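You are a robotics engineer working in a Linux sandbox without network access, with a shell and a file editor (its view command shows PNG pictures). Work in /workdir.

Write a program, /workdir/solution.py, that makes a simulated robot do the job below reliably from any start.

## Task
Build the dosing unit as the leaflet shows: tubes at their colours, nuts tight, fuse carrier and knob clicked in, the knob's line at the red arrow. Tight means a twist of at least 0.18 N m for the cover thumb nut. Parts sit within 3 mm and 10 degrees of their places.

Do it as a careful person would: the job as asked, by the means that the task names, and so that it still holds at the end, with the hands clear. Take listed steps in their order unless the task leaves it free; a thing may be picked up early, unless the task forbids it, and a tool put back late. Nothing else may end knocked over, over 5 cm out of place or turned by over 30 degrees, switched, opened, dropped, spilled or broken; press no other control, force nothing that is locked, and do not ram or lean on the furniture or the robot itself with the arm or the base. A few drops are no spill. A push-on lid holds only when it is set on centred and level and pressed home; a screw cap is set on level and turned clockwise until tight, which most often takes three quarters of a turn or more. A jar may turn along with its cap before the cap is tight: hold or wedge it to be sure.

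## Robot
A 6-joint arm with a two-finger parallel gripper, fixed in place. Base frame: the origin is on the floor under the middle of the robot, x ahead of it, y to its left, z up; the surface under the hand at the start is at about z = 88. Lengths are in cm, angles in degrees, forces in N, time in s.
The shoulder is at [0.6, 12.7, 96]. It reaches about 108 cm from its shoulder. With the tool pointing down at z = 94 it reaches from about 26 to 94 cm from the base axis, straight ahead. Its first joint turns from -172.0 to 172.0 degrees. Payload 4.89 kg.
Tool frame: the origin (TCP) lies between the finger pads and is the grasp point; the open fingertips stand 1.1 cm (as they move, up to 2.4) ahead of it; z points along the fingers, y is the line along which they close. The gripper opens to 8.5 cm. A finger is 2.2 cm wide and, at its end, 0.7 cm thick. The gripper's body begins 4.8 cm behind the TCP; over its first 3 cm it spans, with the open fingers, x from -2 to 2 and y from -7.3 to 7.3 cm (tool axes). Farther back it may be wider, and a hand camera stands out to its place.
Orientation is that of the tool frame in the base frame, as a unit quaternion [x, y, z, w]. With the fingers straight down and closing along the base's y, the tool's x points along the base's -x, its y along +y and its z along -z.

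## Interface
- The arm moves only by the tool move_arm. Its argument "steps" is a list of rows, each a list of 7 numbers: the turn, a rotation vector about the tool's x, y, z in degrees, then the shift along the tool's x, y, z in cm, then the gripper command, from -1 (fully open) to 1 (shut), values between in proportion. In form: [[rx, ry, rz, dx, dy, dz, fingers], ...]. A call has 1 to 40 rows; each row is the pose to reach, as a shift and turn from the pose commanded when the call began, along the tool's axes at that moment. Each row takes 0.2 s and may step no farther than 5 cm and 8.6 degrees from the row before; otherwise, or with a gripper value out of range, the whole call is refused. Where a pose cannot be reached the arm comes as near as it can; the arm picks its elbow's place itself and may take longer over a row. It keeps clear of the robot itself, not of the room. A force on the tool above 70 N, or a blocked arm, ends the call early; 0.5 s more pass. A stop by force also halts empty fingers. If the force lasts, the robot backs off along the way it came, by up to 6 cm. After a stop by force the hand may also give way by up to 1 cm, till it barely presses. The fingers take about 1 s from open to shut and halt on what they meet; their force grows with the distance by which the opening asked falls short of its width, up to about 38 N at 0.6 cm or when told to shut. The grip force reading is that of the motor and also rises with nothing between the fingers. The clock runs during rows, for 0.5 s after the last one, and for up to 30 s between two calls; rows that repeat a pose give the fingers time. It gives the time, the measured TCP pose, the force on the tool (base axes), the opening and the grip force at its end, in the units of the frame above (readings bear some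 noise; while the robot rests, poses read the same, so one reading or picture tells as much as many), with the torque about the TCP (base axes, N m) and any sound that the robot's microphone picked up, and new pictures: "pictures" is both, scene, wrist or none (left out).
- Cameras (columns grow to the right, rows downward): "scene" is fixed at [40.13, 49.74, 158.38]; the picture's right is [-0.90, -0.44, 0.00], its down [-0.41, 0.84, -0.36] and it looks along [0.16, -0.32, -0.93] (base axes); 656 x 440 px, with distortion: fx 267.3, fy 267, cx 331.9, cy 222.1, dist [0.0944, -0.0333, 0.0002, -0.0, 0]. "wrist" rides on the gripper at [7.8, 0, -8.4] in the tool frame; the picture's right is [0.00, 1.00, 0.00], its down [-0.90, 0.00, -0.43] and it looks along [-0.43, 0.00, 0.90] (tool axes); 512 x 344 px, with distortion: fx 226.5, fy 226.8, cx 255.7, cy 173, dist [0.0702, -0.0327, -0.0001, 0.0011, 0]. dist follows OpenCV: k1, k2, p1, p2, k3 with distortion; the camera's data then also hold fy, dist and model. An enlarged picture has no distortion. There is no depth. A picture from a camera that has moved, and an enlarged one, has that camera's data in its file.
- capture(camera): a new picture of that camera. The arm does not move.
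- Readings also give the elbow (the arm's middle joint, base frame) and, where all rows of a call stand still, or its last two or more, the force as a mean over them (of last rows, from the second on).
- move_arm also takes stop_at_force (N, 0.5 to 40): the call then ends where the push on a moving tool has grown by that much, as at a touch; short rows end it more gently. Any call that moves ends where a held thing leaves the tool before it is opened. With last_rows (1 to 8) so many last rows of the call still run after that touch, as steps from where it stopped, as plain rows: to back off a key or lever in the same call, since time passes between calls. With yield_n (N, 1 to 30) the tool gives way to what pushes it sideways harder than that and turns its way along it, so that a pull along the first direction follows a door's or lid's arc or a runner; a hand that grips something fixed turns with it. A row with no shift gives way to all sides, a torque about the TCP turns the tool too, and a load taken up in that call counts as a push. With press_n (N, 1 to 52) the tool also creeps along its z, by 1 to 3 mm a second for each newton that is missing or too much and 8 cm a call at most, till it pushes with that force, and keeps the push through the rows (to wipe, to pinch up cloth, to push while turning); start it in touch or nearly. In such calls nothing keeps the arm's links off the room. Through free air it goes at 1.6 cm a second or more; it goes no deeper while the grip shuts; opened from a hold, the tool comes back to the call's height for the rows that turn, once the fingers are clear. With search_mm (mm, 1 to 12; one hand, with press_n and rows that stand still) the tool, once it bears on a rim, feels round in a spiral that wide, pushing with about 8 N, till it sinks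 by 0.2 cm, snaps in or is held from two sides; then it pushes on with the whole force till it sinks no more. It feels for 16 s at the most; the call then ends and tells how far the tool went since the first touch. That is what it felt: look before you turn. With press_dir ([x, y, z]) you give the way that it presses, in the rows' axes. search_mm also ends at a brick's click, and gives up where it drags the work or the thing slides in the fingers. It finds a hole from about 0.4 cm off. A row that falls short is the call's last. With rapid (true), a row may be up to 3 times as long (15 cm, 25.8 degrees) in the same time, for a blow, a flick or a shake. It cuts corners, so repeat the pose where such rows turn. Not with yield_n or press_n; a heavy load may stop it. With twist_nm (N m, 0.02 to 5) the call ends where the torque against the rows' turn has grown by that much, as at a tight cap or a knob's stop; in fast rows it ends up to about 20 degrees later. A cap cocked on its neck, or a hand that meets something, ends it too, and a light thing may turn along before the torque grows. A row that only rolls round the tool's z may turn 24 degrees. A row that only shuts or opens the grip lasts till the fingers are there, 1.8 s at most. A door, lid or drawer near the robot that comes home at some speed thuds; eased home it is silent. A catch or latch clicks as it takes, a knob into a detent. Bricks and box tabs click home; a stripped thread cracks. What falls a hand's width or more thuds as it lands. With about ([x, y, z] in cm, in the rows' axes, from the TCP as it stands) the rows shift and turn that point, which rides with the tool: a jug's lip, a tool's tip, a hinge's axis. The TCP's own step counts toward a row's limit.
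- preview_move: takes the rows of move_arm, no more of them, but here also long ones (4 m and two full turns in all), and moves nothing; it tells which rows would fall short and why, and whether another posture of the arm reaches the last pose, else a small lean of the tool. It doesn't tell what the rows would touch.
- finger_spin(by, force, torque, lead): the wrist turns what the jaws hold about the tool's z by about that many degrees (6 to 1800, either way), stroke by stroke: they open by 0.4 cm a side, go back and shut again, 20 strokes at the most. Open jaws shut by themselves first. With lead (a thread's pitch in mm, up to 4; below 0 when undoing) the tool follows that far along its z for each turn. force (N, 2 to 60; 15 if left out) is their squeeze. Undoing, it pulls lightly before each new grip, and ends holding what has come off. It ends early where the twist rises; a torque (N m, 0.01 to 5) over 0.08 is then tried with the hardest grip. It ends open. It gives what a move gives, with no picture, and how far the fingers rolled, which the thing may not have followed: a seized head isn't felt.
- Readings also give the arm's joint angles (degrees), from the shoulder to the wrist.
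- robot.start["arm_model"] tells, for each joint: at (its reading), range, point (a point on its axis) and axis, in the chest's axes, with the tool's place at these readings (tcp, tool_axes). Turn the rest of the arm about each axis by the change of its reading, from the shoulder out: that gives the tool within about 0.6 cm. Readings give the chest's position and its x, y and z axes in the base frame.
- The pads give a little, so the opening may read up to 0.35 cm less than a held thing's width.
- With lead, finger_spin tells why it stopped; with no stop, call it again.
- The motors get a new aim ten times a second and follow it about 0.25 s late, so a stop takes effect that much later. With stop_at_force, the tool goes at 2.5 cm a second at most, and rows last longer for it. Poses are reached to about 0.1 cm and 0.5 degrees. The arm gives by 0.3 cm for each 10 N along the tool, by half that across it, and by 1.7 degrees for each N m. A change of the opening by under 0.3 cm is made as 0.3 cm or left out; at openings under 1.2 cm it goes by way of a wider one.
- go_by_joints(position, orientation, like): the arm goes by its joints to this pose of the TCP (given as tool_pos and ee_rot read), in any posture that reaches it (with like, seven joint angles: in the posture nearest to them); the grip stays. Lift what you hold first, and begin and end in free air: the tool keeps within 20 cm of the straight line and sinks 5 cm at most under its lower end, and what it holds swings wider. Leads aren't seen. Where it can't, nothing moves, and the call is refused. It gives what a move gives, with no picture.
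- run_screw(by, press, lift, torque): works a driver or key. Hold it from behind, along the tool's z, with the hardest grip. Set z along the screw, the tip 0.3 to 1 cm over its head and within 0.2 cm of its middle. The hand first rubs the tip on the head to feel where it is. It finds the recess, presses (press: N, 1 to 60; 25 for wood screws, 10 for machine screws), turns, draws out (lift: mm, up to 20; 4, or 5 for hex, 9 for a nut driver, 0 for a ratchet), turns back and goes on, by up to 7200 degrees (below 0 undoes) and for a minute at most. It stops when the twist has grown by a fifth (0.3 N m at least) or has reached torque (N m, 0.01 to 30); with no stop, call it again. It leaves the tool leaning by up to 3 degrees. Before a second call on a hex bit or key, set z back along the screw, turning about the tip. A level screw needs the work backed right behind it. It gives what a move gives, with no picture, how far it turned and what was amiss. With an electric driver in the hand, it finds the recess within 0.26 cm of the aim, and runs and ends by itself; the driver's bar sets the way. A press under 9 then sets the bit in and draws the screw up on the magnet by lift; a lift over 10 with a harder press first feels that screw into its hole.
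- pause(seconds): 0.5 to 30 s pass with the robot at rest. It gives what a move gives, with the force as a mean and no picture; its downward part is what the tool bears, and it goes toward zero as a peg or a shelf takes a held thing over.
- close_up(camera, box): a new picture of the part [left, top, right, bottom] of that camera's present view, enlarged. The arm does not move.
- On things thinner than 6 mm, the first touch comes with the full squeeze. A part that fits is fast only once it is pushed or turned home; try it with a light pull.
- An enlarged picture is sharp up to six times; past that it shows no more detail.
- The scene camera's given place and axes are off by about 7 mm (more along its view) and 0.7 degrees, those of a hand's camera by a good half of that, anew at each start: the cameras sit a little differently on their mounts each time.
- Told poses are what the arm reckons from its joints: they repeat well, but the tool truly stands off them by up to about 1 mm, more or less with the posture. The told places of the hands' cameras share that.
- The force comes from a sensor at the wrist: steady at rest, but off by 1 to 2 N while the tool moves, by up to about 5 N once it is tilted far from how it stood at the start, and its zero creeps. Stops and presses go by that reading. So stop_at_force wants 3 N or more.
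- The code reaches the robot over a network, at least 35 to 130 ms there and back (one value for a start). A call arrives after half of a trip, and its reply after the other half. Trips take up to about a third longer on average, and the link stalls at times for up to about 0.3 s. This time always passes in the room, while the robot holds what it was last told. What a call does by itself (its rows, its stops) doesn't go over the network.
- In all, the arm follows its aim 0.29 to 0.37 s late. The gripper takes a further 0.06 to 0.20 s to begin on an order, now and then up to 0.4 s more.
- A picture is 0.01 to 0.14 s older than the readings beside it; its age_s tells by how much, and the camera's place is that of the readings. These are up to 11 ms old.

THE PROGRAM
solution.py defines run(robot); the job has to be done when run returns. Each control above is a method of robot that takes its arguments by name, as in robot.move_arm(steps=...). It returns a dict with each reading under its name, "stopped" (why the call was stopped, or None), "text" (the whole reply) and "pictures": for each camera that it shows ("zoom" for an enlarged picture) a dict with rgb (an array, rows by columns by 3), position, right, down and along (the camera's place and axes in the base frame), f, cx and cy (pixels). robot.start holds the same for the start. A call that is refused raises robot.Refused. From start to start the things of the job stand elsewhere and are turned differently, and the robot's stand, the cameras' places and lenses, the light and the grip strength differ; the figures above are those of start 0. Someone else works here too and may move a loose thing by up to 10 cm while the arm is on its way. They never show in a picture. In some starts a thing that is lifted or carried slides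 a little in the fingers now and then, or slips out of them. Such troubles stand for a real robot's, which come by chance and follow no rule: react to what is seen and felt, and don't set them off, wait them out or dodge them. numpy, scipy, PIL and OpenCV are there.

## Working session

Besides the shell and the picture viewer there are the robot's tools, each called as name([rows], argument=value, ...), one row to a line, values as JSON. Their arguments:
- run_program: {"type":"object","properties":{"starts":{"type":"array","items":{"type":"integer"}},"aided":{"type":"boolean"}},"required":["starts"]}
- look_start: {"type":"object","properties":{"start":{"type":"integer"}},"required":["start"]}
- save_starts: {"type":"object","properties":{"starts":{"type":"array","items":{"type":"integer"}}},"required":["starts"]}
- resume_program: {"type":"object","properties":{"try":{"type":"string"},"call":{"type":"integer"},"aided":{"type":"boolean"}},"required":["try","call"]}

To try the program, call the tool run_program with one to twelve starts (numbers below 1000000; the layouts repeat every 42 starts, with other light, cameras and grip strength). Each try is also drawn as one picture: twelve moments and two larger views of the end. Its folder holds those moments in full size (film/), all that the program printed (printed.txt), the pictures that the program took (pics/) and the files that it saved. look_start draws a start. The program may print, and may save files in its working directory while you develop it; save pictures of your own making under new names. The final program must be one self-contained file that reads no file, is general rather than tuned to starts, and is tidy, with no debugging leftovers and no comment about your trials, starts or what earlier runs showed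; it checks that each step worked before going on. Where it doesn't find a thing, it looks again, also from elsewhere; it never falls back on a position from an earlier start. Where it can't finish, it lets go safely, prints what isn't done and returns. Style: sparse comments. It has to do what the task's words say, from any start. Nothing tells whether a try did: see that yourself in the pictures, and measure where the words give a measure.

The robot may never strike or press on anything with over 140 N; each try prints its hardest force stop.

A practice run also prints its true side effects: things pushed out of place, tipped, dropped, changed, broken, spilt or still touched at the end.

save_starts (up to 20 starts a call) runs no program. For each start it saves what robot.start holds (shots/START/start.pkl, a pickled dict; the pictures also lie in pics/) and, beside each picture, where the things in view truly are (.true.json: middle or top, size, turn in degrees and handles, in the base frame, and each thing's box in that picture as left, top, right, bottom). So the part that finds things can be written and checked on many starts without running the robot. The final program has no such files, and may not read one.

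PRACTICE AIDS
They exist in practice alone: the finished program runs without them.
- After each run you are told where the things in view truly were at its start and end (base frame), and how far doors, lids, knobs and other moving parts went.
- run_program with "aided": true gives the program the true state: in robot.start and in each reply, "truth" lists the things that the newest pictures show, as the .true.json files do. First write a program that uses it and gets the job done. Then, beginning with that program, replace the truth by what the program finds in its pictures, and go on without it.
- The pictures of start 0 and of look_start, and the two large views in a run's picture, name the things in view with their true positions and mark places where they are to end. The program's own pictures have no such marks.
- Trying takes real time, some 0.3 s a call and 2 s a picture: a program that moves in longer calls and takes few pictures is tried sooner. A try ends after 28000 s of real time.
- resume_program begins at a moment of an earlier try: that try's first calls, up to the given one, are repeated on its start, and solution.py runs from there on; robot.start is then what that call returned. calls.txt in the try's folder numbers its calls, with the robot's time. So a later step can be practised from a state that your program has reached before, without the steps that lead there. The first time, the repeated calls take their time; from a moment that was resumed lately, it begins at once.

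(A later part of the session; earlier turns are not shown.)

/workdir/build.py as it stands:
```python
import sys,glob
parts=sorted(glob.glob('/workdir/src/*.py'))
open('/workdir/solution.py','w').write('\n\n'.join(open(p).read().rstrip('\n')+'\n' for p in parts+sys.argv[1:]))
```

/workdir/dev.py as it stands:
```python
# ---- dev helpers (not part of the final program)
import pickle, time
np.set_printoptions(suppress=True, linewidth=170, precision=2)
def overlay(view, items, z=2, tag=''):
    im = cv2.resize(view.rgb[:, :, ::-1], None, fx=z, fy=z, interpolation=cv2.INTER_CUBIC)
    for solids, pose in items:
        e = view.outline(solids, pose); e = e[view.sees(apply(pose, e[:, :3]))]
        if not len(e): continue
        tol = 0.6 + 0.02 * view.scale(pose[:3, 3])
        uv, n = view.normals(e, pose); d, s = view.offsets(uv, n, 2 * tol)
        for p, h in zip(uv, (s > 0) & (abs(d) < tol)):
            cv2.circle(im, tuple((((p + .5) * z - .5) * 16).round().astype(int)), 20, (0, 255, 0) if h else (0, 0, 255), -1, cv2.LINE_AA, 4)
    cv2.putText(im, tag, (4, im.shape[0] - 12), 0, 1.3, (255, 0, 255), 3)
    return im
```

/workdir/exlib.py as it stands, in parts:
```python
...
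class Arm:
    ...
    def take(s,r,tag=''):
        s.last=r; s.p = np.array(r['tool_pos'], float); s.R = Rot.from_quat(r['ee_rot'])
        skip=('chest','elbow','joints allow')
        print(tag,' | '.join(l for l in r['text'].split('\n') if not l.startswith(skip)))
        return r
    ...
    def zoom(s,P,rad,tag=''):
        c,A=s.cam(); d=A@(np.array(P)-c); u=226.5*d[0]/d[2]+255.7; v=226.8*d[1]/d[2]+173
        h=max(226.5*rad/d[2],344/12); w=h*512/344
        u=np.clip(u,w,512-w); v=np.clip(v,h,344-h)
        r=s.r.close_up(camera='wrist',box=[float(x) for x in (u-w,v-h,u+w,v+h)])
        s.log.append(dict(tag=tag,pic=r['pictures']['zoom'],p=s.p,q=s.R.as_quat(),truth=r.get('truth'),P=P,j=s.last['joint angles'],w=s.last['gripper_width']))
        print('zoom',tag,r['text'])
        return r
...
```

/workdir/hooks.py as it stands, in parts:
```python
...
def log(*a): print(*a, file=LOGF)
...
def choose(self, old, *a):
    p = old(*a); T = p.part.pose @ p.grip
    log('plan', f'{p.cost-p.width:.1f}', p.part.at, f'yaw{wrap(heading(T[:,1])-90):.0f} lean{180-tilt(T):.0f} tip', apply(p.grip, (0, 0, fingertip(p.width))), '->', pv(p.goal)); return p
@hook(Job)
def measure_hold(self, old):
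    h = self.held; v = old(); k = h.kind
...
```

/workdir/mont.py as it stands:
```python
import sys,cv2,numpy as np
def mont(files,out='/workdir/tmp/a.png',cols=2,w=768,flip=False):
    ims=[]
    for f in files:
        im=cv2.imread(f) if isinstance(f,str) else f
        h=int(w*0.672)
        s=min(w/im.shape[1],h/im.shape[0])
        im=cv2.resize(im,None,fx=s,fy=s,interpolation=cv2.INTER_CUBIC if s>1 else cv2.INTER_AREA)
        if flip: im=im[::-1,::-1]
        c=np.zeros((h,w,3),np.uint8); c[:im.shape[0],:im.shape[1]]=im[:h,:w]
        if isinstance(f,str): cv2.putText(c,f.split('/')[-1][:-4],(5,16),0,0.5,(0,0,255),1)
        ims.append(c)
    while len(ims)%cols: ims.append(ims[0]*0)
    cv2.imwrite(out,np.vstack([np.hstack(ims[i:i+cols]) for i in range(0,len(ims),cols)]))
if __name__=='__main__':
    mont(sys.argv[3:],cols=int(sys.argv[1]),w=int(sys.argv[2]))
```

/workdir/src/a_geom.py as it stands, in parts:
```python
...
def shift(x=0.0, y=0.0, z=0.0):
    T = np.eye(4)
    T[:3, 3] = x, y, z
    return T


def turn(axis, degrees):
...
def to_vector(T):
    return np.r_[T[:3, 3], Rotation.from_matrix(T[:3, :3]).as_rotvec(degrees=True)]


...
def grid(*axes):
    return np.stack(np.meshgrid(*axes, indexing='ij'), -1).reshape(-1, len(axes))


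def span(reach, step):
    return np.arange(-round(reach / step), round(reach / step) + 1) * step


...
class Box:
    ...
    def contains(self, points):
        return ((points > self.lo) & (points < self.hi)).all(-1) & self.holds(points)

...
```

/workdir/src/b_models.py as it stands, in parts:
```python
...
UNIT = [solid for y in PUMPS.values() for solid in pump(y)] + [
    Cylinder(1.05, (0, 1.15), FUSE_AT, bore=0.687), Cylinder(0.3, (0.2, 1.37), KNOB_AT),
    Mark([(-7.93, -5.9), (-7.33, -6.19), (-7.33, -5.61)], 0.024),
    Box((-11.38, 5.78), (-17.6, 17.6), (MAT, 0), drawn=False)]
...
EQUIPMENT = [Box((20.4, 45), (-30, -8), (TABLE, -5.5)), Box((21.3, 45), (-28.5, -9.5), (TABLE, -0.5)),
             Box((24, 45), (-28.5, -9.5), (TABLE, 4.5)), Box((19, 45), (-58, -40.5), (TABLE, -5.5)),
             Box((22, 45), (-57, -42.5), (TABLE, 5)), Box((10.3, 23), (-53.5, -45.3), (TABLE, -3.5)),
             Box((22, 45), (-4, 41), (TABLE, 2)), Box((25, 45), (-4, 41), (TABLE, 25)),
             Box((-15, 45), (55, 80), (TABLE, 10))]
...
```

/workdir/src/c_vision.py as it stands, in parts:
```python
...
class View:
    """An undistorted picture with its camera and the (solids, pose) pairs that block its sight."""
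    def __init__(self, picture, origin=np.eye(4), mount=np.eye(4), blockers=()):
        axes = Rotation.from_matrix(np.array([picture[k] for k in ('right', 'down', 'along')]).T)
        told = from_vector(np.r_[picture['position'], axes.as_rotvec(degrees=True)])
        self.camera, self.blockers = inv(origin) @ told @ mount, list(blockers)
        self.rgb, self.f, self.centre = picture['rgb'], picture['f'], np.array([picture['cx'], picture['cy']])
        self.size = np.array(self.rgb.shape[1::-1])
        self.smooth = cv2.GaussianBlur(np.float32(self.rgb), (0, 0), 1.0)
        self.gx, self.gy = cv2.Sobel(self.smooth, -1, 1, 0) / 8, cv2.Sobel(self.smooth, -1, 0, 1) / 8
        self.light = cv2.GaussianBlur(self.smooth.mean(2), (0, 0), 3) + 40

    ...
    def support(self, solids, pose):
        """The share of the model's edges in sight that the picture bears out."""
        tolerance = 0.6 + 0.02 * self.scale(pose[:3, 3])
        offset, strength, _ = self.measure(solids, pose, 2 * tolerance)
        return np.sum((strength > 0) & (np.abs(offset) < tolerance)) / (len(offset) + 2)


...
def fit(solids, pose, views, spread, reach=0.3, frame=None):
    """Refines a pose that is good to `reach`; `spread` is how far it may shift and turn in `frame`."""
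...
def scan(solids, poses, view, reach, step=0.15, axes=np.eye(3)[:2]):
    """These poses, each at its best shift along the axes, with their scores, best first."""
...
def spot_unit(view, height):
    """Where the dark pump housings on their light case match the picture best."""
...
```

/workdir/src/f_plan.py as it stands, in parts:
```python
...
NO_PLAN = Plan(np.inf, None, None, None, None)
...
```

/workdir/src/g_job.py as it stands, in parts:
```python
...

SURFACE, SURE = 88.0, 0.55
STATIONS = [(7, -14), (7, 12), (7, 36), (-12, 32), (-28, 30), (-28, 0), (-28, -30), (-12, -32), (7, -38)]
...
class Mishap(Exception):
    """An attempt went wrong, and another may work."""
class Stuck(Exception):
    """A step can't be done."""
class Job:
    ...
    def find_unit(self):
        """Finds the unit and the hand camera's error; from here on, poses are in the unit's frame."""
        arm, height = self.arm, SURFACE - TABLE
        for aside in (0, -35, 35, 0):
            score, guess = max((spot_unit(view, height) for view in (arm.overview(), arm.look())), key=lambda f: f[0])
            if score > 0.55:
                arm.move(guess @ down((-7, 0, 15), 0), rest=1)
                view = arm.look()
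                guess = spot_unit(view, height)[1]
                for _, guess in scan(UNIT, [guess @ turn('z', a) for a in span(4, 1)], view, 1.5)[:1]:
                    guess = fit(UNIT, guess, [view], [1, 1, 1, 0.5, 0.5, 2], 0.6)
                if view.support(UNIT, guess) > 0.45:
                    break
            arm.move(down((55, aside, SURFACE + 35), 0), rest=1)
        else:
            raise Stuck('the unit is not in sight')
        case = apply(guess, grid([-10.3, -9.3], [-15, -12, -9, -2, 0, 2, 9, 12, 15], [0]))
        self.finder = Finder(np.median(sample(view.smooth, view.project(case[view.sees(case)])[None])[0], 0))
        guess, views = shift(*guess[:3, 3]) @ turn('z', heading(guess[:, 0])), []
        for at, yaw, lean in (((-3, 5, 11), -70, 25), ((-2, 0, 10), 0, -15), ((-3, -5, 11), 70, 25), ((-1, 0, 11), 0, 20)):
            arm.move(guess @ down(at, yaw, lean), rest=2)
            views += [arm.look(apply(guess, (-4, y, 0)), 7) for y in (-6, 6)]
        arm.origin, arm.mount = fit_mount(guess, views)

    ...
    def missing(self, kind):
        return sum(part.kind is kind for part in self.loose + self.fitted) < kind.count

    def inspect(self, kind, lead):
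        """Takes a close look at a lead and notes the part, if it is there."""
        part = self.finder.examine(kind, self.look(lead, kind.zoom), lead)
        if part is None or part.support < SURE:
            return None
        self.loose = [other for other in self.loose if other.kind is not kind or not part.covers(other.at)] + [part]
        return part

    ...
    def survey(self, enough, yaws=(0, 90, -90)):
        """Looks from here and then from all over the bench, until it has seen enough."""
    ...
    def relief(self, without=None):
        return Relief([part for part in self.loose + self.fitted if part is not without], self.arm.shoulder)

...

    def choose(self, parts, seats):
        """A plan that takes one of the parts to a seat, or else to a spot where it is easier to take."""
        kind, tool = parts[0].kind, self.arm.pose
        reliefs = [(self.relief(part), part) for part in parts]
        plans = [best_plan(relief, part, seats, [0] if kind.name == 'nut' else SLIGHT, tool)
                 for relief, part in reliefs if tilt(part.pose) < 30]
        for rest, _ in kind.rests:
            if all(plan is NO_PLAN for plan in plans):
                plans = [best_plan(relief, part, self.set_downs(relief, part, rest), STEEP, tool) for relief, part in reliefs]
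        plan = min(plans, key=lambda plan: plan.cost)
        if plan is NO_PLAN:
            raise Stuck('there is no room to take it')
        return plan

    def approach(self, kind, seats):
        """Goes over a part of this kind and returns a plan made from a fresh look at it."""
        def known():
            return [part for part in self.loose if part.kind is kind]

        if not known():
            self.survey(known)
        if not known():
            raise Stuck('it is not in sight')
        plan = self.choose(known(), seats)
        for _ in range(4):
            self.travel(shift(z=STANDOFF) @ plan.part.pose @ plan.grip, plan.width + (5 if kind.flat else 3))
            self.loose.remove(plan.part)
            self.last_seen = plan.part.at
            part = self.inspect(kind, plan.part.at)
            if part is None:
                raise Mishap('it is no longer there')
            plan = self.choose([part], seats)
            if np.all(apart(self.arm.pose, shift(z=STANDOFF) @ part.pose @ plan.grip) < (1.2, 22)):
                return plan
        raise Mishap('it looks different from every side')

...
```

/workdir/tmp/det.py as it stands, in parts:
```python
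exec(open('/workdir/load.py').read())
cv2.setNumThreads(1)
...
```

View /workdir/tmp/a.png

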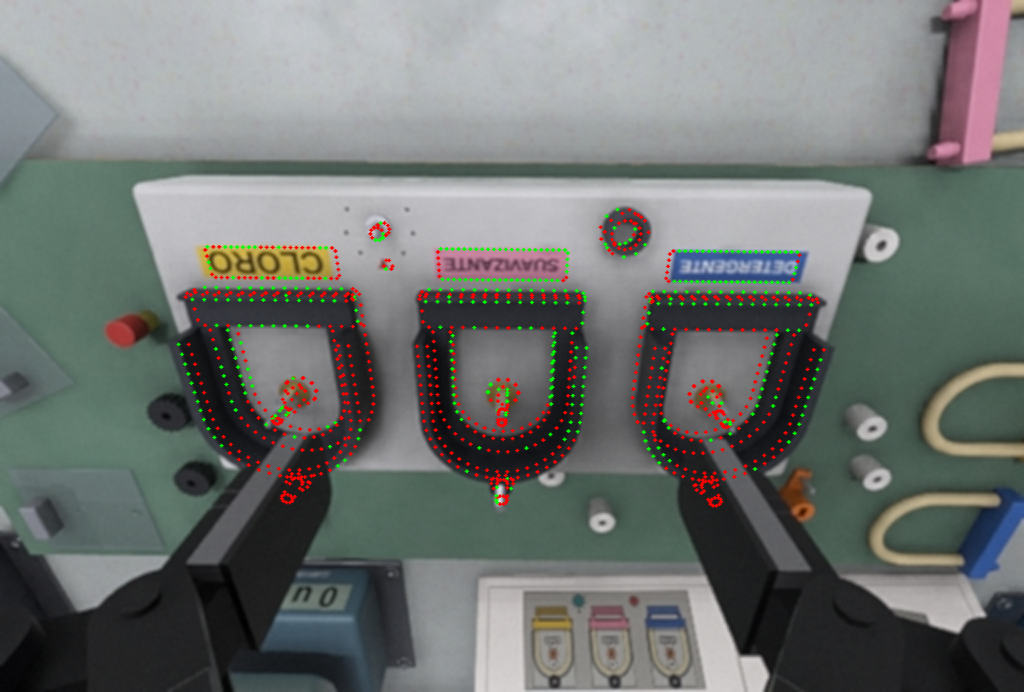

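```bash
cd /workdir && export OMP_NUM_THREADS=1 OPENBLAS_NUM_THREADS=1 && cat tmp/det.py; cat tmp/plan.py; cat > tmp/t1.py <<'E'
exec(open('/workdir/load.py').read())
import json
from PIL import Image
def pic(p):
    d=json.load(open(p+'.json')); d['rgb']=np.array(Image.open(p+'.png').convert('RGB')); return d
for r in sorted(glob.glob('runs/01[123]_*')):
    fs=[f[:-5] for f in sorted(glob.glob(r+'/pics/*zoom.json')) if 116<json.load(open(f))['position'][2]<119][:1]
    if not fs: print(r,'none'); continue
    view=View(pic(fs[0]))
    t=time.time()
    s,guess=spot_unit(view,94)
    for _, guess in scan(UNIT, [guess @ turn('z', a)@shift(z=z) for a,z in grid(span(3, 1),span(1,.5))], view, 1.5,0.25)[:1]:
        guess = fit(UNIT, guess, [view], [1, 1, 1, 0.5, 0.5, 2], 0.6)
    print(r,round(s,2),to_vector(guess),round(view.support(UNIT,guess),2),[round(float(view.support(UNIT,guess@shift(x,y))),2) for x,y in ((1,0),(0,1),(3,3),(0,11.8))],round(time.time()-t,1))
E
python3 tmp/t1.py
```

```text
exec(open('/workdir/load.py').read())
cv2.setNumThreads(1)
import types
for run in sys.argv[1:]:
    U,M,V,es=survey(run); V0=V[0]; V=V[-27:]; es=es[-27:]; out=[]; tm={}
    J=Job.__new__(Job); J.loose=[]; J.fitted=[]; J.finder=Finder(getwhite(V0,U))
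    for v in V: v.blockers.append((UNIT,np.eye(4)))
    for i in (9,12,15,18,21,24,0,3,6):
        J.arm=types.SimpleNamespace(look=lambda **k:V[i])
        def look(p,r):
            global used
            uv=V[i].project(p); m=(r-1.5)*V[i].scale(p); used=i
            if uv[1]+m<196:
                if uv[0]+m<292: used=i+1
                elif uv[0]-m>220: used=i+2
            return V[used]
        J.look=look
        def ex(k,v,l):
            t0=time.time(); p=Finder.examine(J.finder,k,v,l); tm[k.name]=tm.get(k.name,0)+np.array([1,time.time()-t0])
            if p: out.append((used,k.name,p.pose,p.support))
            return p
        J.finder.examine=ex
        J.glance()
    print(run,{k[:6]:t.round().astype(int).tolist() for k,t in tm.items()},'missing',[k.name for k in KINDS.values() if J.missing(k)])
    pickle.dump(out,open(run.replace('runs/','tmp/det_')+'.pkl','wb'))
exec(open('/workdir/load.py').read())
import types
def seatsfor(name):
    n=name.split()[-1]
    s={'rotor':[shift(0,y,.06) for y in PUMPS.values()],'roller':[shift(x,y,.41) for y in PUMPS.values() for x in (PIN,-PIN)],'cover':[shift(0,y,2.6) for y in PUMPS.values()],'nut':[shift(STUD,y,2.9) for y in PUMPS.values()],'knob':[shift(*KNOB_AT,.2)],'fuse':[shift(*FUSE_AT)]}.get(n) or [shift(0,PUMPS[name.split()[0]],.8)]
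    return s
def desc(T): return f'yaw{wrap(heading(T[:,1])-90):.0f} tilt{180-tilt(T):.0f}'
for run in sys.argv[1:]:
    out=pickle.load(open(run.replace('runs/','tmp/det_')+'.pkl','rb')); U,M=pickle.load(open(run.replace('runs/','tmp/cal_')+'.pkl','rb'))
    J=Job.__new__(Job); J.loose=[]; J.fitted=[]; J.held=None; J.arm=types.SimpleNamespace(shoulder=apply(inv(U),SHOULDER),pose=down((0,0,12),0))
    for k in KINDS.values():
        for i,n,p,s in sorted([o for o in out if o[1]==k.name and o[3]>.55],key=lambda o:-o[3]):
            P=Part(k,p)
            if J.missing(k) and not any(q.covers(P.at) for q in J.loose): J.loose.append(P)
    for name in ['rotor','roller','blue tube','pink tube','yellow tube','cover','nut','knob','fuse']:
        k=KINDS[name]; rise,_,turns=FITTINGS[name.split()[-1]]
        for seat in seatsfor(name):
            for it in range(4):
                t=time.time(); parts=[p for p in J.loose if p.kind is k]
                if not parts: print(name,'none'); break
                try: cost,part,grip,W,goal=J.choose(parts,[seat@turn('z',a) for a in turns]); final=apart(goal,seat)[0]<1
                except Stuck as e: print(name,e); break
                t1=time.time(); J.loose.remove(part); R=J.relief()
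                a=shift(z=STANDOFF)@part.pose@grip; b=shift(z=rise if final else 1.5)@goal@grip
                r1=R.route(J.arm.pose,a,fingers(5)); r2=R.route(a,b,np.vstack([fingers(W),apply(inv(grip),k.sparse)])); J.arm.pose=shift(z=4)@goal@grip
                if cost-W>2.2 or not final or not R.reachable(np.array(r1+r2),1).all(): print(run[-2:],name,round(cost-W,1),W,part.at.round(0),desc(part.pose@grip),'tip',apply(grip,(0,0,fingertip(W))).round(2),'->',final,goal[:2,3],desc(goal@grip),'routes',len(r1),round(r1[len(r1)//2][2,3],1),len(r2),round(r2[len(r2)//2][2,3],1),R.reachable(np.array(r1+r2),1).all(),f'{t1-t:.1f}s {time.time()-t1:.1f}s')
                (J.fitted if final else J.loose).append(Part(k,goal))
                if final: break
runs/011_start1 0.61 [39.58 56.79 93.61 -0.19 -0.1  45.37] 0.58 [0.2, 0.24, 0.07, 0.43] 2.6
runs/011_start11 0.65 [50.47 52.93 94.11  0.14 -0.2  44.82] 0.55 [0.23, 0.24, 0.07, 0.4] 2.6
runs/011_start18 0.64 [ 43.15 -53.88  93.68   0.21  -0.06 -44.89] 0.65 [0.25, 0.27, 0.07, 0.47] 2.7
runs/011_start7 0.65 [73.47 -3.22 93.88 -0.3  -0.31 -0.33] 0.59 [0.26, 0.24, 0.06, 0.42] 2.5
runs/012_start19 0.62 [73.42 -3.25 93.11  0.03  0.44 -0.19] 0.6 [0.26, 0.26, 0.06, 0.44] 2.5
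runs/012_start39 0.66 [78.28 -8.23 94.8   0.47 -0.26 -0.43] 0.58 [0.25, 0.25, 0.07, 0.44] 2.6
runs/012_start44 0.65 [54.36 42.83 94.05  0.15  0.03 44.86] 0.6 [0.21, 0.23, 0.05, 0.44] 2.5
runs/012_start46 0.62 [67.83  2.11 94.14 -0.04 -0.5  -0.31] 0.49 [0.22, 0.21, 0.07, 0.38] 2.6
runs/012_start52 0.63 [ 64.54 -32.75  93.63   0.06   0.09 -44.83] 0.56 [0.23, 0.23, 0.06, 0.42] 2.6
runs/012_start54 0.66 [ 45.36 -57.32  94.12   0.09   0.12 -44.75] 0.62 [0.22, 0.26, 0.07, 0.45] 2.7
runs/012_start65 0.65 [61.14 35.95 94.25 -0.08  0.15 45.1 ] 0.65 [0.26, 0.3, 0.07, 0.46] 2.7
runs/012_start76 0.64 [64.86 39.37 93.45  0.34  0.02 45.05] 0.56 [0.25, 0.24, 0.05, 0.4] 2.7
runs/013_start18 0.64 [ 43.15 -53.89  93.67   0.24  -0.06 -44.87] 0.62 [0.23, 0.26, 0.06, 0.44] 2.7
runs/013_start39 0.66 [78.28 -8.22 94.79  0.46 -0.25 -0.45] 0.56 [0.24, 0.23, 0.07, 0.43] 2.7
```

```bash
cd /workdir && python3 - <<'E'
import re
p='src/g_job.py'; s=open(p).read()
s=s.replace("""                for _, guess in scan(UNIT, [guess @ turn('z', a) for a in span(4, 1)], view, 1.5)[:1]:
                    guess = fit(UNIT, guess, [view], [1, 1, 1, 0.5, 0.5, 2], 0.6)
                if view.support(UNIT, guess) > 0.45:""","""                guesses = [guess @ turn('z', yaw) @ shift(z=z) for yaw, z in grid(span(3, 1), span(1, 0.5))]
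                for _, guess in scan(UNIT, guesses, view, 1.5, 0.25)[:1]:
                    guess = fit(UNIT, guess, [view], [1, 1, 1, 0.5, 0.5, 2], 0.6)
                if view.support(UNIT, guess) > 0.35:""")
s=s.replace("if score > 0.55:","if score > 0.5:")
s=s.replace("""        return sum(part.kind is kind for part in self.loose + self.fitted) < kind.count
""","""        return sum(part.kind is kind and part.support > SURE for part in self.loose + self.fitted) < kind.count
""")
s=s.replace("SURFACE, SURE = 88.0, 0.55","SURFACE, LIKELY, SURE = 88.0, 0.55, 0.68")
s=s.replace("if part is None or part.support < SURE:","if part is None or part.support < LIKELY or any(box.contains(part.at) for box in EQUIPMENT):")
s=s.replace("""        plan = min(plans, key=lambda plan: plan.cost)
        if plan is NO_PLAN:
            raise Stuck('there is no room to take it')
        return plan
""","""        return min(plans, key=lambda plan: plan.cost, default=NO_PLAN)
""")
s=s.replace("""    def choose(self, parts, seats):
        \"\"\"A plan that takes one of the parts to a seat, or else to a spot where it is easier to take.\"\"\"
        kind, tool = parts[0].kind, self.arm.pose
        reliefs = [(self.relief(part), part) for part in parts]
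""","""    def choose(self, kind, parts, seats):
        \"\"\"A plan that takes one of the parts to a seat, or else to a spot where it is easier to take.\"\"\"
        tool, reliefs = self.arm.pose, [(self.relief(part), part) for part in parts]
""")
s=s.replace("""        def known():
            return [part for part in self.loose if part.kind is kind]

        if not known():
            self.survey(known)
        if not known():
            raise Stuck('it is not in sight')
        plan = self.choose(known(), seats)
        for _ in range(4):
""","""        def known(least=SURE):
            return [part for part in self.loose if part.kind is kind and part.support > least]

        if not known():
            self.survey(known, [0] if known(0) else [0, 90, -90])
        if not known(0):
            raise Stuck('it is not in sight')
        plan = self.choose(kind, known() or known(0), seats)
        for _ in range(4):
            if plan is NO_PLAN:
                self.loose = [part for part in self.loose if part.kind is not kind]
                raise Mishap('there is no room to take it')
""")
s=s.replace("plan = self.choose([part], seats)\n            if np.all(","plan = self.choose(kind, [part], seats)\n            if plan is not NO_PLAN and np.all(")
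open(p,'w').write(s)
p='hooks.py'; s=open(p).read()
s=s.replace("    p = old(*a); T = p.part.pose @ p.grip\n","    p = old(*a)\n    if p is NO_PLAN: log('plan NONE', [q.at for q in a[1]]); return p\n    T = p.part.pose @ p.grip\n")
open(p,'w').write(s)
E
python3 build.py dev.py hooks.py && python3 -c "import solution"
```

```text
(no output)
```

run_program(starts=[18,39,1,7])

```text
start 18: the program ran to its end; ended at 723 s after 437 calls; force stops 0; side effects: none; picture: runs/014_start18/film.png
truly, at the start (base frame, cm): pump rotor middle [56.4, -54.4, 90.2], turned 11.0 degrees; pump roller middle [47.7, -28.6, 88.8], turned 51.0 degrees; pump roller middle [65.1, -40.4, 90.0], turned -59.0 degrees; detergent tube cartridge middle [77.1, -40.2, 90.0], turned 135.0 degrees; pump cover middle [7.6, -71.4, 89.9], turned 129.0 degrees; pump rotor middle [60.8, -59.7, 90.2], turned 83.0 degrees; pump roller middle [59.6, -38.7, 90.0], turned -135.0 degrees; pump roller middle [59.7, -49.2, 90.0], turned 130.0 degrees; softener tube cartridge middle [61.6, -24.7, 90.0], turned 135.0 degrees; pump cover middle [22.1, -79.8, 90.0], turned -45.0 degrees; pump rotor middle [47.6, -62.9, 90.2], turned -63.0 degrees; pump roller middle [62.6, -46.6, 90.0], turned 117.0 degrees; pump roller middle [65.8, -51.8, 90.0], turned -18.0 degrees; bleach tube cartridge middle [69.4, -32.5, 90.0], turned 135.0 degrees; pump cover middle [29.3, -87.0, 90.0], turned -45.0 degrees; cover thumb nut middle [29.5, -73.0, 89.9], turned -135.0 degrees
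truly, at the end (base frame, cm): pump rotor middle [42.8, -54.1, 95.1], turned 46.0 degrees; pump roller middle [35.7, -63.7, 95.3], turned 21.0 degrees; detergent tube cartridge middle [50.0, -44.6, 95.6], turned -135.0 degrees; pump cover middle [43.2, -54.6, 97.4], turned -135.0 degrees; pump rotor middle [51.1, -45.7, 95.1], turned 46.0 degrees; pump roller middle [52.4, -46.9, 95.3], turned -147.0 degrees; pump roller middle [44.1, -55.4, 95.3], turned -67.0 degrees; softener tube cartridge middle [41.7, -53.0, 95.6], turned -135.0 degrees; pump cover middle [51.6, -46.2, 97.4], turned -135.0 degrees; pump rotor middle [34.4, -62.4, 95.1], turned -135.0 degrees; bleach tube cartridge middle [33.3, -61.4, 95.6], turned -135.0 degrees; pump cover middle [34.9, -62.9, 97.4], turned -135.0 degrees; cover thumb nut middle [46.0, -57.3, 98.2], turned -112.0 degrees; cover thumb nut middle [54.3, -48.9, 98.2], turned -112.0 degrees; cover thumb nut middle [37.7, -65.6, 98.2], turned -132.0 degrees; fuse carrier middle [5.8, -62.3, 88.9], turned -162.0 degrees
                                                                                                                                                                                                                                                                                                                                                                                                                                                                                                                                                                                                                                                                                                                                                                                                                                                                                                                                                                                                                                                                                                                                                                                                                                                                                                                                                                           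                                                                                                                                                                                                                                                                                                                                                                                                                                                                                                                                                                                                                                                                                                                                                                                                                                                                                                                                                                                                                                                                                                                                                                         Stuck('it did not go on in ten attempts') 19 10

start 39: the program ran to its end; ended at 606 s after 378 calls; force stops 0; side effects: none; picture: runs/014_start39/film.png
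truly, at the start (base frame, cm): pump rotor middle [89.8, 13.7, 90.2], turned 79.0 degrees; pump roller middle [70.5, 13.0, 90.0], turned -142.0 degrees; pump roller middle [95.3, 15.5, 90.0], turned 84.0 degrees; detergent tube cartridge middle [93.0, 26.1, 90.0], turned -180.0 degrees; pump cover middle [64.0, -38.2, 89.7], turned 40.0 degrees; pump rotor middle [88.6, 8.2, 90.2], turned 142.0 degrees; pump roller middle [82.7, 16.6, 90.0], turned 147.0 degrees; softener tube cartridge middle [61.9, 19.4, 89.3], turned 9.0 degrees; pump cover middle [78.1, -43.1, 90.0], turned 114.0 degrees; pump rotor middle [87.9, -24.9, 90.2], turned -174.0 degrees; pump roller middle [91.4, -0.6, 90.0], turned -127.0 degrees; pump roller middle [87.0, 18.4, 90.0], turned -171.0 degrees; bleach tube cartridge middle [82.0, 26.1, 90.0], turned -180.0 degrees; pump cover middle [92.3, -40.8, 90.0], turned 0.0 degrees; cover thumb nut middle [82.5, -30.8, 89.9], turned -90.0 degrees; cover thumb nut middle [88.3, -30.8, 89.9], turned -90.0 degrees
truly, at the end (base frame, cm): pump rotor middle [78.5, 3.8, 95.1], turned 90.0 degrees; pump roller middle [80.3, -7.9, 95.3], turned 115.0 degrees; pump roller middle [80.3, -19.8, 95.3], turned 155.0 degrees; detergent tube cartridge middle [76.9, 3.8, 95.8], turned -90.0 degrees; pump cover middle [64.0, -38.2, 89.7], turned 40.0 degrees; pump rotor middle [78.5, -8.0, 95.1], turned 91.0 degrees; pump roller middle [76.6, -19.8, 95.3], turned 157.0 degrees; pump roller middle [76.7, -8.0, 95.3], turned -172.0 degrees; softener tube cartridge middle [61.9, 19.4, 89.3], turned 9.0 degrees; pump cover middle [78.1, -43.1, 90.0], turned 114.0 degrees; pump rotor middle [78.5, -19.8, 95.1], turned 90.0 degrees; pump roller middle [76.7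, 3.8, 95.3], turned -127.0 degrees; pump roller middle [80.2, 3.8, 95.3], turned -171.0 degrees; bleach tube cartridge middle [82.0, 26.1, 90.0], turned -180.0 degrees; pump cover middle [92.3, -40.8, 90.0], turned 0.0 degrees; cover thumb nut middle [82.5, -30.8, 89.9], turned -90.0 degrees
                                                                                                                                                                                                                                                                                                                                                                                                                                                                                                                                                                                                                                                                                                                                                                                                                                                                                                                                                                                                                                                                                                                                                                                                                                                                                                                                                                                                                                                                                                                                                                                                                                                                                                                                                                                                                                                                                                                                                                                                                                                                                                                                                                                          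                                                                                                                                                                                                                                                                                                                                                                          Stuck('it is not in sight') 9 3

start 1: the program ran to its end; ended at 874 s after 505 calls; force stops 0; side effects: none; picture: runs/014_start1/film.png
truly, at the start (base frame, cm): pump rotor middle [41.4, 76.7, 90.2], turned 25.0 degrees; pump roller middle [17.5, 66.7, 90.0], turned -45.0 degrees; pump roller middle [38.0, 74.4, 90.0], turned 16.0 degrees; detergent tube cartridge middle [26.1, 91.3, 90.0], turned -135.0 degrees; pump cover middle [57.6, 19.1, 89.7], turned 12.0 degrees; pump rotor middle [47.4, 70.7, 90.2], turned 55.0 degrees; pump roller middle [25.4, 79.4, 90.0], turned 48.0 degrees; pump roller middle [31.1, 80.5, 90.0], turned 144.0 degrees; softener tube cartridge middle [10.5, 75.7, 90.0], turned -135.0 degrees; pump cover middle [68.7, 29.2, 90.0], turned 149.0 degrees; pump rotor middle [60.6, 59.0, 90.2], turned 31.0 degrees; pump roller middle [45.3, 66.4, 90.0], turned -131.0 degrees; pump roller middle [35.9, 78.4, 90.0], turned 102.0 degrees; bleach tube cartridge middle [18.3, 83.5, 90.0], turned -135.0 degrees; pump cover middle [75.5, 46.6, 90.0], turned -18.0 degrees; cover thumb nut middle [58.9, 43.6, 89.9], turned -45.0 degrees
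truly, at the end (base frame, cm): pump rotor middle [48.3, 48.6, 95.1], turned -44.0 degrees; pump roller middle [38.7, 55.6, 95.3], turned -46.0 degrees; pump roller middle [49.5, 49.8, 95.3], turned 43.0 degrees; detergent tube cartridge middle [30.5, 64.2, 95.6], turned -45.0 degrees; pump cover middle [32.1, 65.7, 97.4], turned -45.0 degrees; pump rotor middle [40.0, 56.9, 95.1], turned -45.0 degrees; pump roller middle [47.1, 47.3, 95.3], turned 43.0 degrees; pump roller middle [30.3, 64.0, 95.3], turned 143.0 degrees; softener tube cartridge middle [38.8, 55.8, 95.6], turned -45.0 degrees; pump cover middle [48.8, 49.1, 97.4], turned -45.0 degrees; pump rotor middle [31.6, 65.2, 95.1], turned 135.0 degrees; pump roller middle [41.2, 58.2, 95.3], turned -116.0 degrees; pump roller middle [32.9, 66.5, 95.3], turned 87.0 degrees; bleach tube cartridge middle [47.2, 47.5, 95.6], turned -45.0 degrees; pump cover middle [40.4, 57.4, 97.4], turned -44.0 degrees; cover thumb nut middle [43.2, 60.1, 98.2], turned -22.0 degrees
                                                                                                                                                                                                                                                                                                                                                                                                                                                                                                                                                                                                                                                                                                                                                                                                                                                                                                                                                                                                                                                                                                                                                                                                                                                                                                                                                                                                              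                                                                                                                                                                                                                                                                                                                                                                                                                                                                                                                                                                                                                                                                                                                                                                                                                                                                                                                                                                                                                                                                                                                                                                            DONE 20 6

start 7: the program ran to its end; ended at 648 s after 374 calls; force stops 0; side effects: none; picture: runs/014_start7/film.png
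truly, at the start (base frame, cm): pump rotor middle [86.0, 9.9, 90.2], turned 157.0 degrees; pump roller middle [64.5, 19.8, 90.0], turned -90.0 degrees; pump roller middle [69.5, 19.8, 90.0], turned -90.0 degrees; detergent tube cartridge middle [88.0, 31.1, 90.0], turned 180.0 degrees; pump cover middle [60.3, -40.4, 89.9], turned 68.0 degrees; pump rotor middle [86.1, -1.5, 90.2], turned 53.0 degrees; pump roller middle [89.3, 21.0, 90.0], turned 141.0 degrees; pump roller middle [80.3, 22.1, 90.0], turned -112.0 degrees; softener tube cartridge middle [66.0, 31.1, 90.0], turned 180.0 degrees; pump cover middle [77.0, -35.8, 90.0], turned 0.0 degrees; pump rotor middle [83.7, -17.7, 90.2], turned 96.0 degrees; pump roller middle [84.6, 15.6, 90.0], turned -120.0 degrees; pump roller middle [88.5, 16.0, 90.0], turned -173.0 degrees; bleach tube cartridge middle [77.0, 31.1, 90.0], turned 180.0 degrees; pump cover middle [93.3, -36.2, 89.9], turned -67.0 degrees; cover thumb nut middle [77.5, -25.8, 89.9], turned -90.0 degrees
truly, at the end (base frame, cm): pump rotor middle [73.5, -14.8, 95.1], turned 90.0 degrees; pump roller middle [71.7, -14.8, 95.3], turned -90.0 degrees; pump roller middle [71.7, -3.0, 95.3], turned -95.0 degrees; detergent tube cartridge middle [71.9, 8.8, 95.6], turned -90.0 degrees; pump cover middle [74.2, -3.0, 97.4], turned -90.0 degrees; pump rotor middle [73.5, -3.0, 95.1], turned 90.0 degrees; pump roller middle [75.3, -14.8, 95.3], turned 140.0 degrees; softener tube cartridge middle [71.9, -3.0, 95.6], turned -90.0 degrees; pump cover middle [74.3, 8.7, 97.4], turned -90.0 degrees; pump rotor middle [73.5, 8.8, 95.1], turned 89.0 degrees; pump roller middle [75.3, 8.8, 95.3], turned -123.0 degrees; pump roller middle [71.7, 8.8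, 95.3], turned -174.0 degrees; bleach tube cartridge middle [72.0, -14.8, 95.6], turned -90.0 degrees; pump cover middle [74.2, -14.9, 97.4], turned -90.0 degrees; cover thumb nut middle [78.1, -14.8, 98.2], turned -87.0 degrees; cover thumb nut middle [78.1, -3.0, 98.2], turned -66.0 degrees
                                                                                                                                                                                                                                                                                                                                                                                                                                                                                                                                                                                                                                                                                                                                                                                                                                                                                                                                                                                                                                                                                                                                                                                                                                                                                                                                                                                                                                                                                                                                                                                                                                                                                                                                                                                                                                                                                                                                                                                                                                                                                                                                                                                         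                                                                                                                                                                                                                                                                                                                                                                                                 DONE 20 1
```

```bash
cd /workdir; grep -h END runs/014*/log.txt | cut -c1-900; grep -v '^  #' runs/014_start39/log.txt | awk '/===== blue/,0' | cut -c1-170 | head -60
```

```text
END DONE 20 ['147:roller: it is no longer there', '283:yellow tube slid 0.4/0', '383:nut slid 1.5/-8', '385:nut slid 1.1/6', '387:nut slid 0.3/2', '399:nut: it left the fingers'] real 1344 cpu 170
END Stuck('it did not go on in ten attempts') 19 ['119:roller: it is no longer there', '411:fuse: it looks different from every side', '414:fuse: the arm was stopped on its way', '417:fuse: the arm was stopped on its way', '420:fuse: the arm was stopped on its way', '423:fuse: the arm was stopped on its way', '426:fuse: the arm was stopped on its way', '429:fuse: the arm was stopped on its way', '432:fuse: the arm was stopped on its way', '435:fuse: the arm was stopped on its way'] real 1089 cpu 117
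END Stuck('it is not in sight') 9 ['183:roller: it left the fingers', '187:roller: it is no longer there', '318:blue tube: it did not go on'] real 866 cpu 143
END DONE 20 ['350:fuse: it is no longer there'] real 1020 cpu 102
===== blue tube [ 0.  11.8  0.8] call 297 real 667 cpu 101
plan 2.1 [14.5  37.72 -3.62] yaw-0 lean10 tip [-5.14  0.1   0.66] -> [ 0.  11.8  0.8] yaw0.0 tilt0.0
examine 299 blue tube [14.5  37.72 -3.62] ('[14.44 32.55 -4.75] yaw-89.9 tilt0.1', 0.93)
plan 2.1 [14.43 37.7  -3.55] yaw0 lean10 tip [-5.14  0.1   0.66] -> [ 0.  11.8  0.8] yaw0.0 tilt0.0
hold 305 blue tube [-0.    0.05  0.02  0.    0.1   0.08] 0.8
unit [-0.02  0.01 -0.  ] 0.81
lowered 0.86
hold 310 blue tube [ 0.05  0.01 -0.17  0.44  0.17 -0.3 ] 0.81
unit [-0.01 -0.01 -0.  ] 0.79
lowered 1.97
hold 315 blue tube [ 0.03 -0.    0.02  0.18  0.22 -0.24] 0.85
unit [ 0.   -0.   -0.01] 0.76
lowered 1.94
MISHAP 318 it did not go on
glance 321 ['blue tube', 'cover']
glance 323 ['blue tube', 'cover']
glance 325 ['blue tube', 'cover']
glance 327 ['blue tube', 'cover']
glance 329 ['blue tube', 'cover']
glance 331 ['blue tube', 'cover']
glance 333 ['blue tube', 'cover']
glance 335 ['blue tube', 'cover']
glance 337 ['blue tube', 'cover']
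glance 339 ['blue tube', 'cover']
glance 341 ['blue tube', 'cover']
glance 343 ['blue tube', 'cover']
glance 345 ['blue tube', 'cover']
glance 347 ['blue tube', 'cover']
glance 349 ['blue tube', 'cover']
examine 350 cover [-57.86 -13.1   -5.7 ] ('[-59.42 -13.34  -5.99] yaw0.0 tilt0.1', 0.31)
glance 352 ['blue tube', 'cover']
glance 354 ['blue tube', 'cover']
glance 356 ['blue tube', 'cover']
glance 358 ['blue tube', 'cover']
glance 360 ['blue tube', 'cover']
glance 362 ['blue tube', 'cover']
glance 364 ['blue tube', 'cover']
glance 366 ['blue tube', 'cover']
glance 368 ['blue tube', 'cover']
glance 370 ['blue tube', 'cover']
examine 371 cover [ 17.38 -51.34  -5.7 ] ('[ 17.25 -50.61  -6.04] yaw-90.1 tilt0.1', 0.5)
glance 373 ['blue tube', 'cover']
examine 374 cover [ 16.62 -51.43  -5.7 ] ('[ 17.54 -52.36  -5.98] yaw90.1 tilt0.2', 0.37)
glance 376 ['blue tube', 'cover']
glance 378 ['blue tube', 'cover']
Traceback (most recent call last):
  File "solution.py", line 1329, in run
    try: JOB.build()
         ~~~~~~~~~^^
  File "solution.py", line 1213, in build
    self.install(colour + ' tube', shift(0, y, 0.8))
    ~~~~~~~~~~~~^^^^^^^^^^^^^^^^^^^^^^^^^^^^^^^^^^^^
  File "solution.py", line 1273, in <lambda>
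    setattr(cls, f.__name__, lambda self, *a, **k: f(self, lambda *b, **c: old(self, *b, **c), *a, **k))
                                                   ~^^^^^^^^^^^^^^^^^^^^^^^^^^^^^^^^^^^^^^^^^^^^^^^^^^^
  File "solution.py", line 1322, in install
    self.doing = name; return old(name, seat)
                              ~~~^^^^^^^^^^^^
  File "solution.py", line 1273, in <lambda>
    setattr(cls, f.__name__, lambda self, *a, **k: f(self, lambda *b, **c: old(self, *b, **c), *a, **k))
```

```bash
cd /workdir && awk '/===== blue/,/glance 321/' runs/014_start39/log.txt | cut -c1-230; python3 mont.py 3 560 runs/014_start39/o0{305,310,315}_* runs/014_start39/o*seat_rotor.jpg; grep -h -A0 -E '=====|lowered|seated' runs/014_start39/log.txt | cut -c1-100 | head -40
```

```text
===== blue tube [ 0.  11.8  0.8] call 297 real 667 cpu 101
plan 2.1 [14.5  37.72 -3.62] yaw-0 lean10 tip [-5.14  0.1   0.66] -> [ 0.  11.8  0.8] yaw0.0 tilt0.0
  #298 (5s) t454 steps=20 [14.26 37.72  1.88] y-0 l10 j11 F[-0.4, -0.1, 0.8] M0.02 w6.44 g0.0 
examine 299 blue tube [14.5  37.72 -3.62] ('[14.44 32.55 -4.75] yaw-89.9 tilt0.1', 0.93)
plan 2.1 [14.43 37.7  -3.55] yaw0 lean10 tip [-5.14  0.1   0.66] -> [ 0.  11.8  0.8] yaw0.0 tilt0.0
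  #300 (1s) t456 steps=2 [14.04 37.66  0.86] y0 l10 j11 F[0.1, 0.0, 1.1] M0.02 w2.44 g0.1 
  #301 (1s) t458 steps=1 stop_a=8 [14.1  37.71 -1.73] y0 l10 j11 F[0.8, 0.4, 0.5] M0.01 w2.44 g0.0 
  #302 (6s) t459 steps=3 [14.08 37.71 -1.7 ] y0 l10 j11 F[-0.9, 0.3, 1.6] M0.02 w1.4 g40.7 
  #303 (3s) t460 steps=3 [14.2  37.71  2.16] y0 l10 j11 F[-0.5, 1.0, 0.2] M-0.01 w1.4 g41.3 
  #304 (7s) t465 steps=19 [-5.15 11.44  6.67] y90 l11 j-102 F[0.0, -0.2, 0.0] M0.01 w1.4 g40.2 
hold 305 blue tube [-0.    0.05  0.02  0.    0.1   0.08] 0.8
unit [-0.02  0.01 -0.  ] 0.81
  #306 (2s) t467 steps=1 [-5.15 11.45  6.68] y90 l11 j-102 F[0.0, -0.3, -0.2] M0.02 w1.4 g41.0 
  #307 (7s) t469 steps=11 stop_a=6 [-5.15 11.46  4.72] y90 l11 j-103 F[-0.5, -0.2, -0.1] M0.05 w1.4 g41.0 stopped in row 10: the force on the tool changed by as much as was asked
lowered 0.86
  #308 (2s) t470 steps=2 [-5.06 11.54  6.71] y90 l10 j-102 F[-0.2, 0.5, 0.1] M-0.01 w1.4 g40.4 
  #309 (1s) t472 steps=2 [-5.07 11.39  6.61] y90 l11 j-103 F[0.6, -0.4, 0.2] M0.01 w1.4 g40.8 
hold 310 blue tube [ 0.05  0.01 -0.17  0.44  0.17 -0.3 ] 0.81
unit [-0.01 -0.01 -0.  ] 0.79
  #311 (2s) t473 steps=1 [-5.2  11.49  6.49] y90 l11 j-102 F[0.3, 0.6, 0.6] M0.02 w1.4 g41.0 
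  #312 (5s) t475 steps=11 stop_a=6 [-5.08 11.52  5.67] y90 l11 j-102 F[0.1, 0.2, 1.4] M0.02 w1.4 g40.3 stopped in row 6: the force on the tool changed by as much as was asked
lowered 1.97
  #313 (2s) t476 steps=1 [-5.11 11.54  6.45] y90 l11 j-102 F[0.1, 0.2, -0.3] M0.0 w1.4 g40.8 
  #314 (1s) t477 steps=2 [-5.09 11.54  6.54] y90 l11 j-102 F[0.0, 0.3, 0.3] M0.01 w1.4 g40.8 
hold 315 blue tube [ 0.03 -0.    0.02  0.18  0.22 -0.24] 0.85
unit [ 0.   -0.   -0.01] 0.76
  #316 (2s) t478 steps=1 [-5.08 11.53  6.54] y90 l11 j-102 F[0.2, 0.3, 0.4] M0.01 w1.4 g40.6 
  #317 (4s) t480 steps=11 stop_a=6 [-5.07 11.54  5.66] y90 l11 j-102 F[0.0, -0.4, 2.2] M0.0 w1.4 g40.5 stopped in row 6: the force on the tool changed by as much as was asked
lowered 1.94
  #318 (2s) t481 steps=1 [-5.1  11.54  6.48] y90 l11 j-102 F[0.3, 0.0, 0.2] M-0.01 w1.4 g40.9 
MISHAP 318 it did not go on
  #319 (2s) t483 steps=3 [-5.09 11.54  6.48] y90 l11 j-102 F[0.1, 0.1, 0.3] M-0.01 w2.0 g0.1 
  #320 (1s) t484 steps=3 [-5.11 11.55 10.48] y90 l11 j-102 F[0.3, -0.4, 0.4] M0.0 w2.0 g0.1 
glance 321 ['blue tube', 'cover']
===== rotor [ 0.   11.8   0.06] call 72 real 127 cpu 36
--
lowered 0.05
--
seated 86 rotor [ 0.   -0.02  0.04  0.21  0.28  0.12] 0.87
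===== rotor [0.   0.   0.06] call 86 real 168 cpu 40
--
lowered 0.06
--
seated 100 rotor [-0.    0.02 -0.02  0.04  0.18 -0.19] 0.84
===== rotor [  0.   -11.8    0.06] call 100 real 203 cpu 43
--
lowered 0.05
--
seated 115 rotor [ 0.03 -0.01  0.1  -0.29  0.19  0.13] 0.88
===== roller [-1.8  11.8   0.41] call 115 real 248 cpu 46
--
lowered 1.65
--
lowered 0.0
--
seated 134 roller [ 0.03 -0.04  0.17  0.21  0.53  2.34] 0.96
===== roller [ 1.8  11.8   0.41] call 134 real 294 cpu 51
--
lowered 0.12
--
seated 148 roller [-0.    0.    0.15 -0.01  0.22 -0.08] 0.97
===== roller [ 1.8  -0.01  0.41] call 148 real 334 cpu 55
--
lowered 0.06
--
seated 162 roller [ 0.02 -0.03  0.14  0.01  0.01  0.8 ] 0.79
===== roller [-1.8   0.01  0.41] call 162 real 376 cpu 59
--
lowered 0.11
--
seated 176 roller [ 0.02 -0.07  0.04  0.22  0.49  2.21] 0.75
===== roller [  1.8  -11.8    0.41] call 176 real 414 cpu 62
--
lowered 0.01
```

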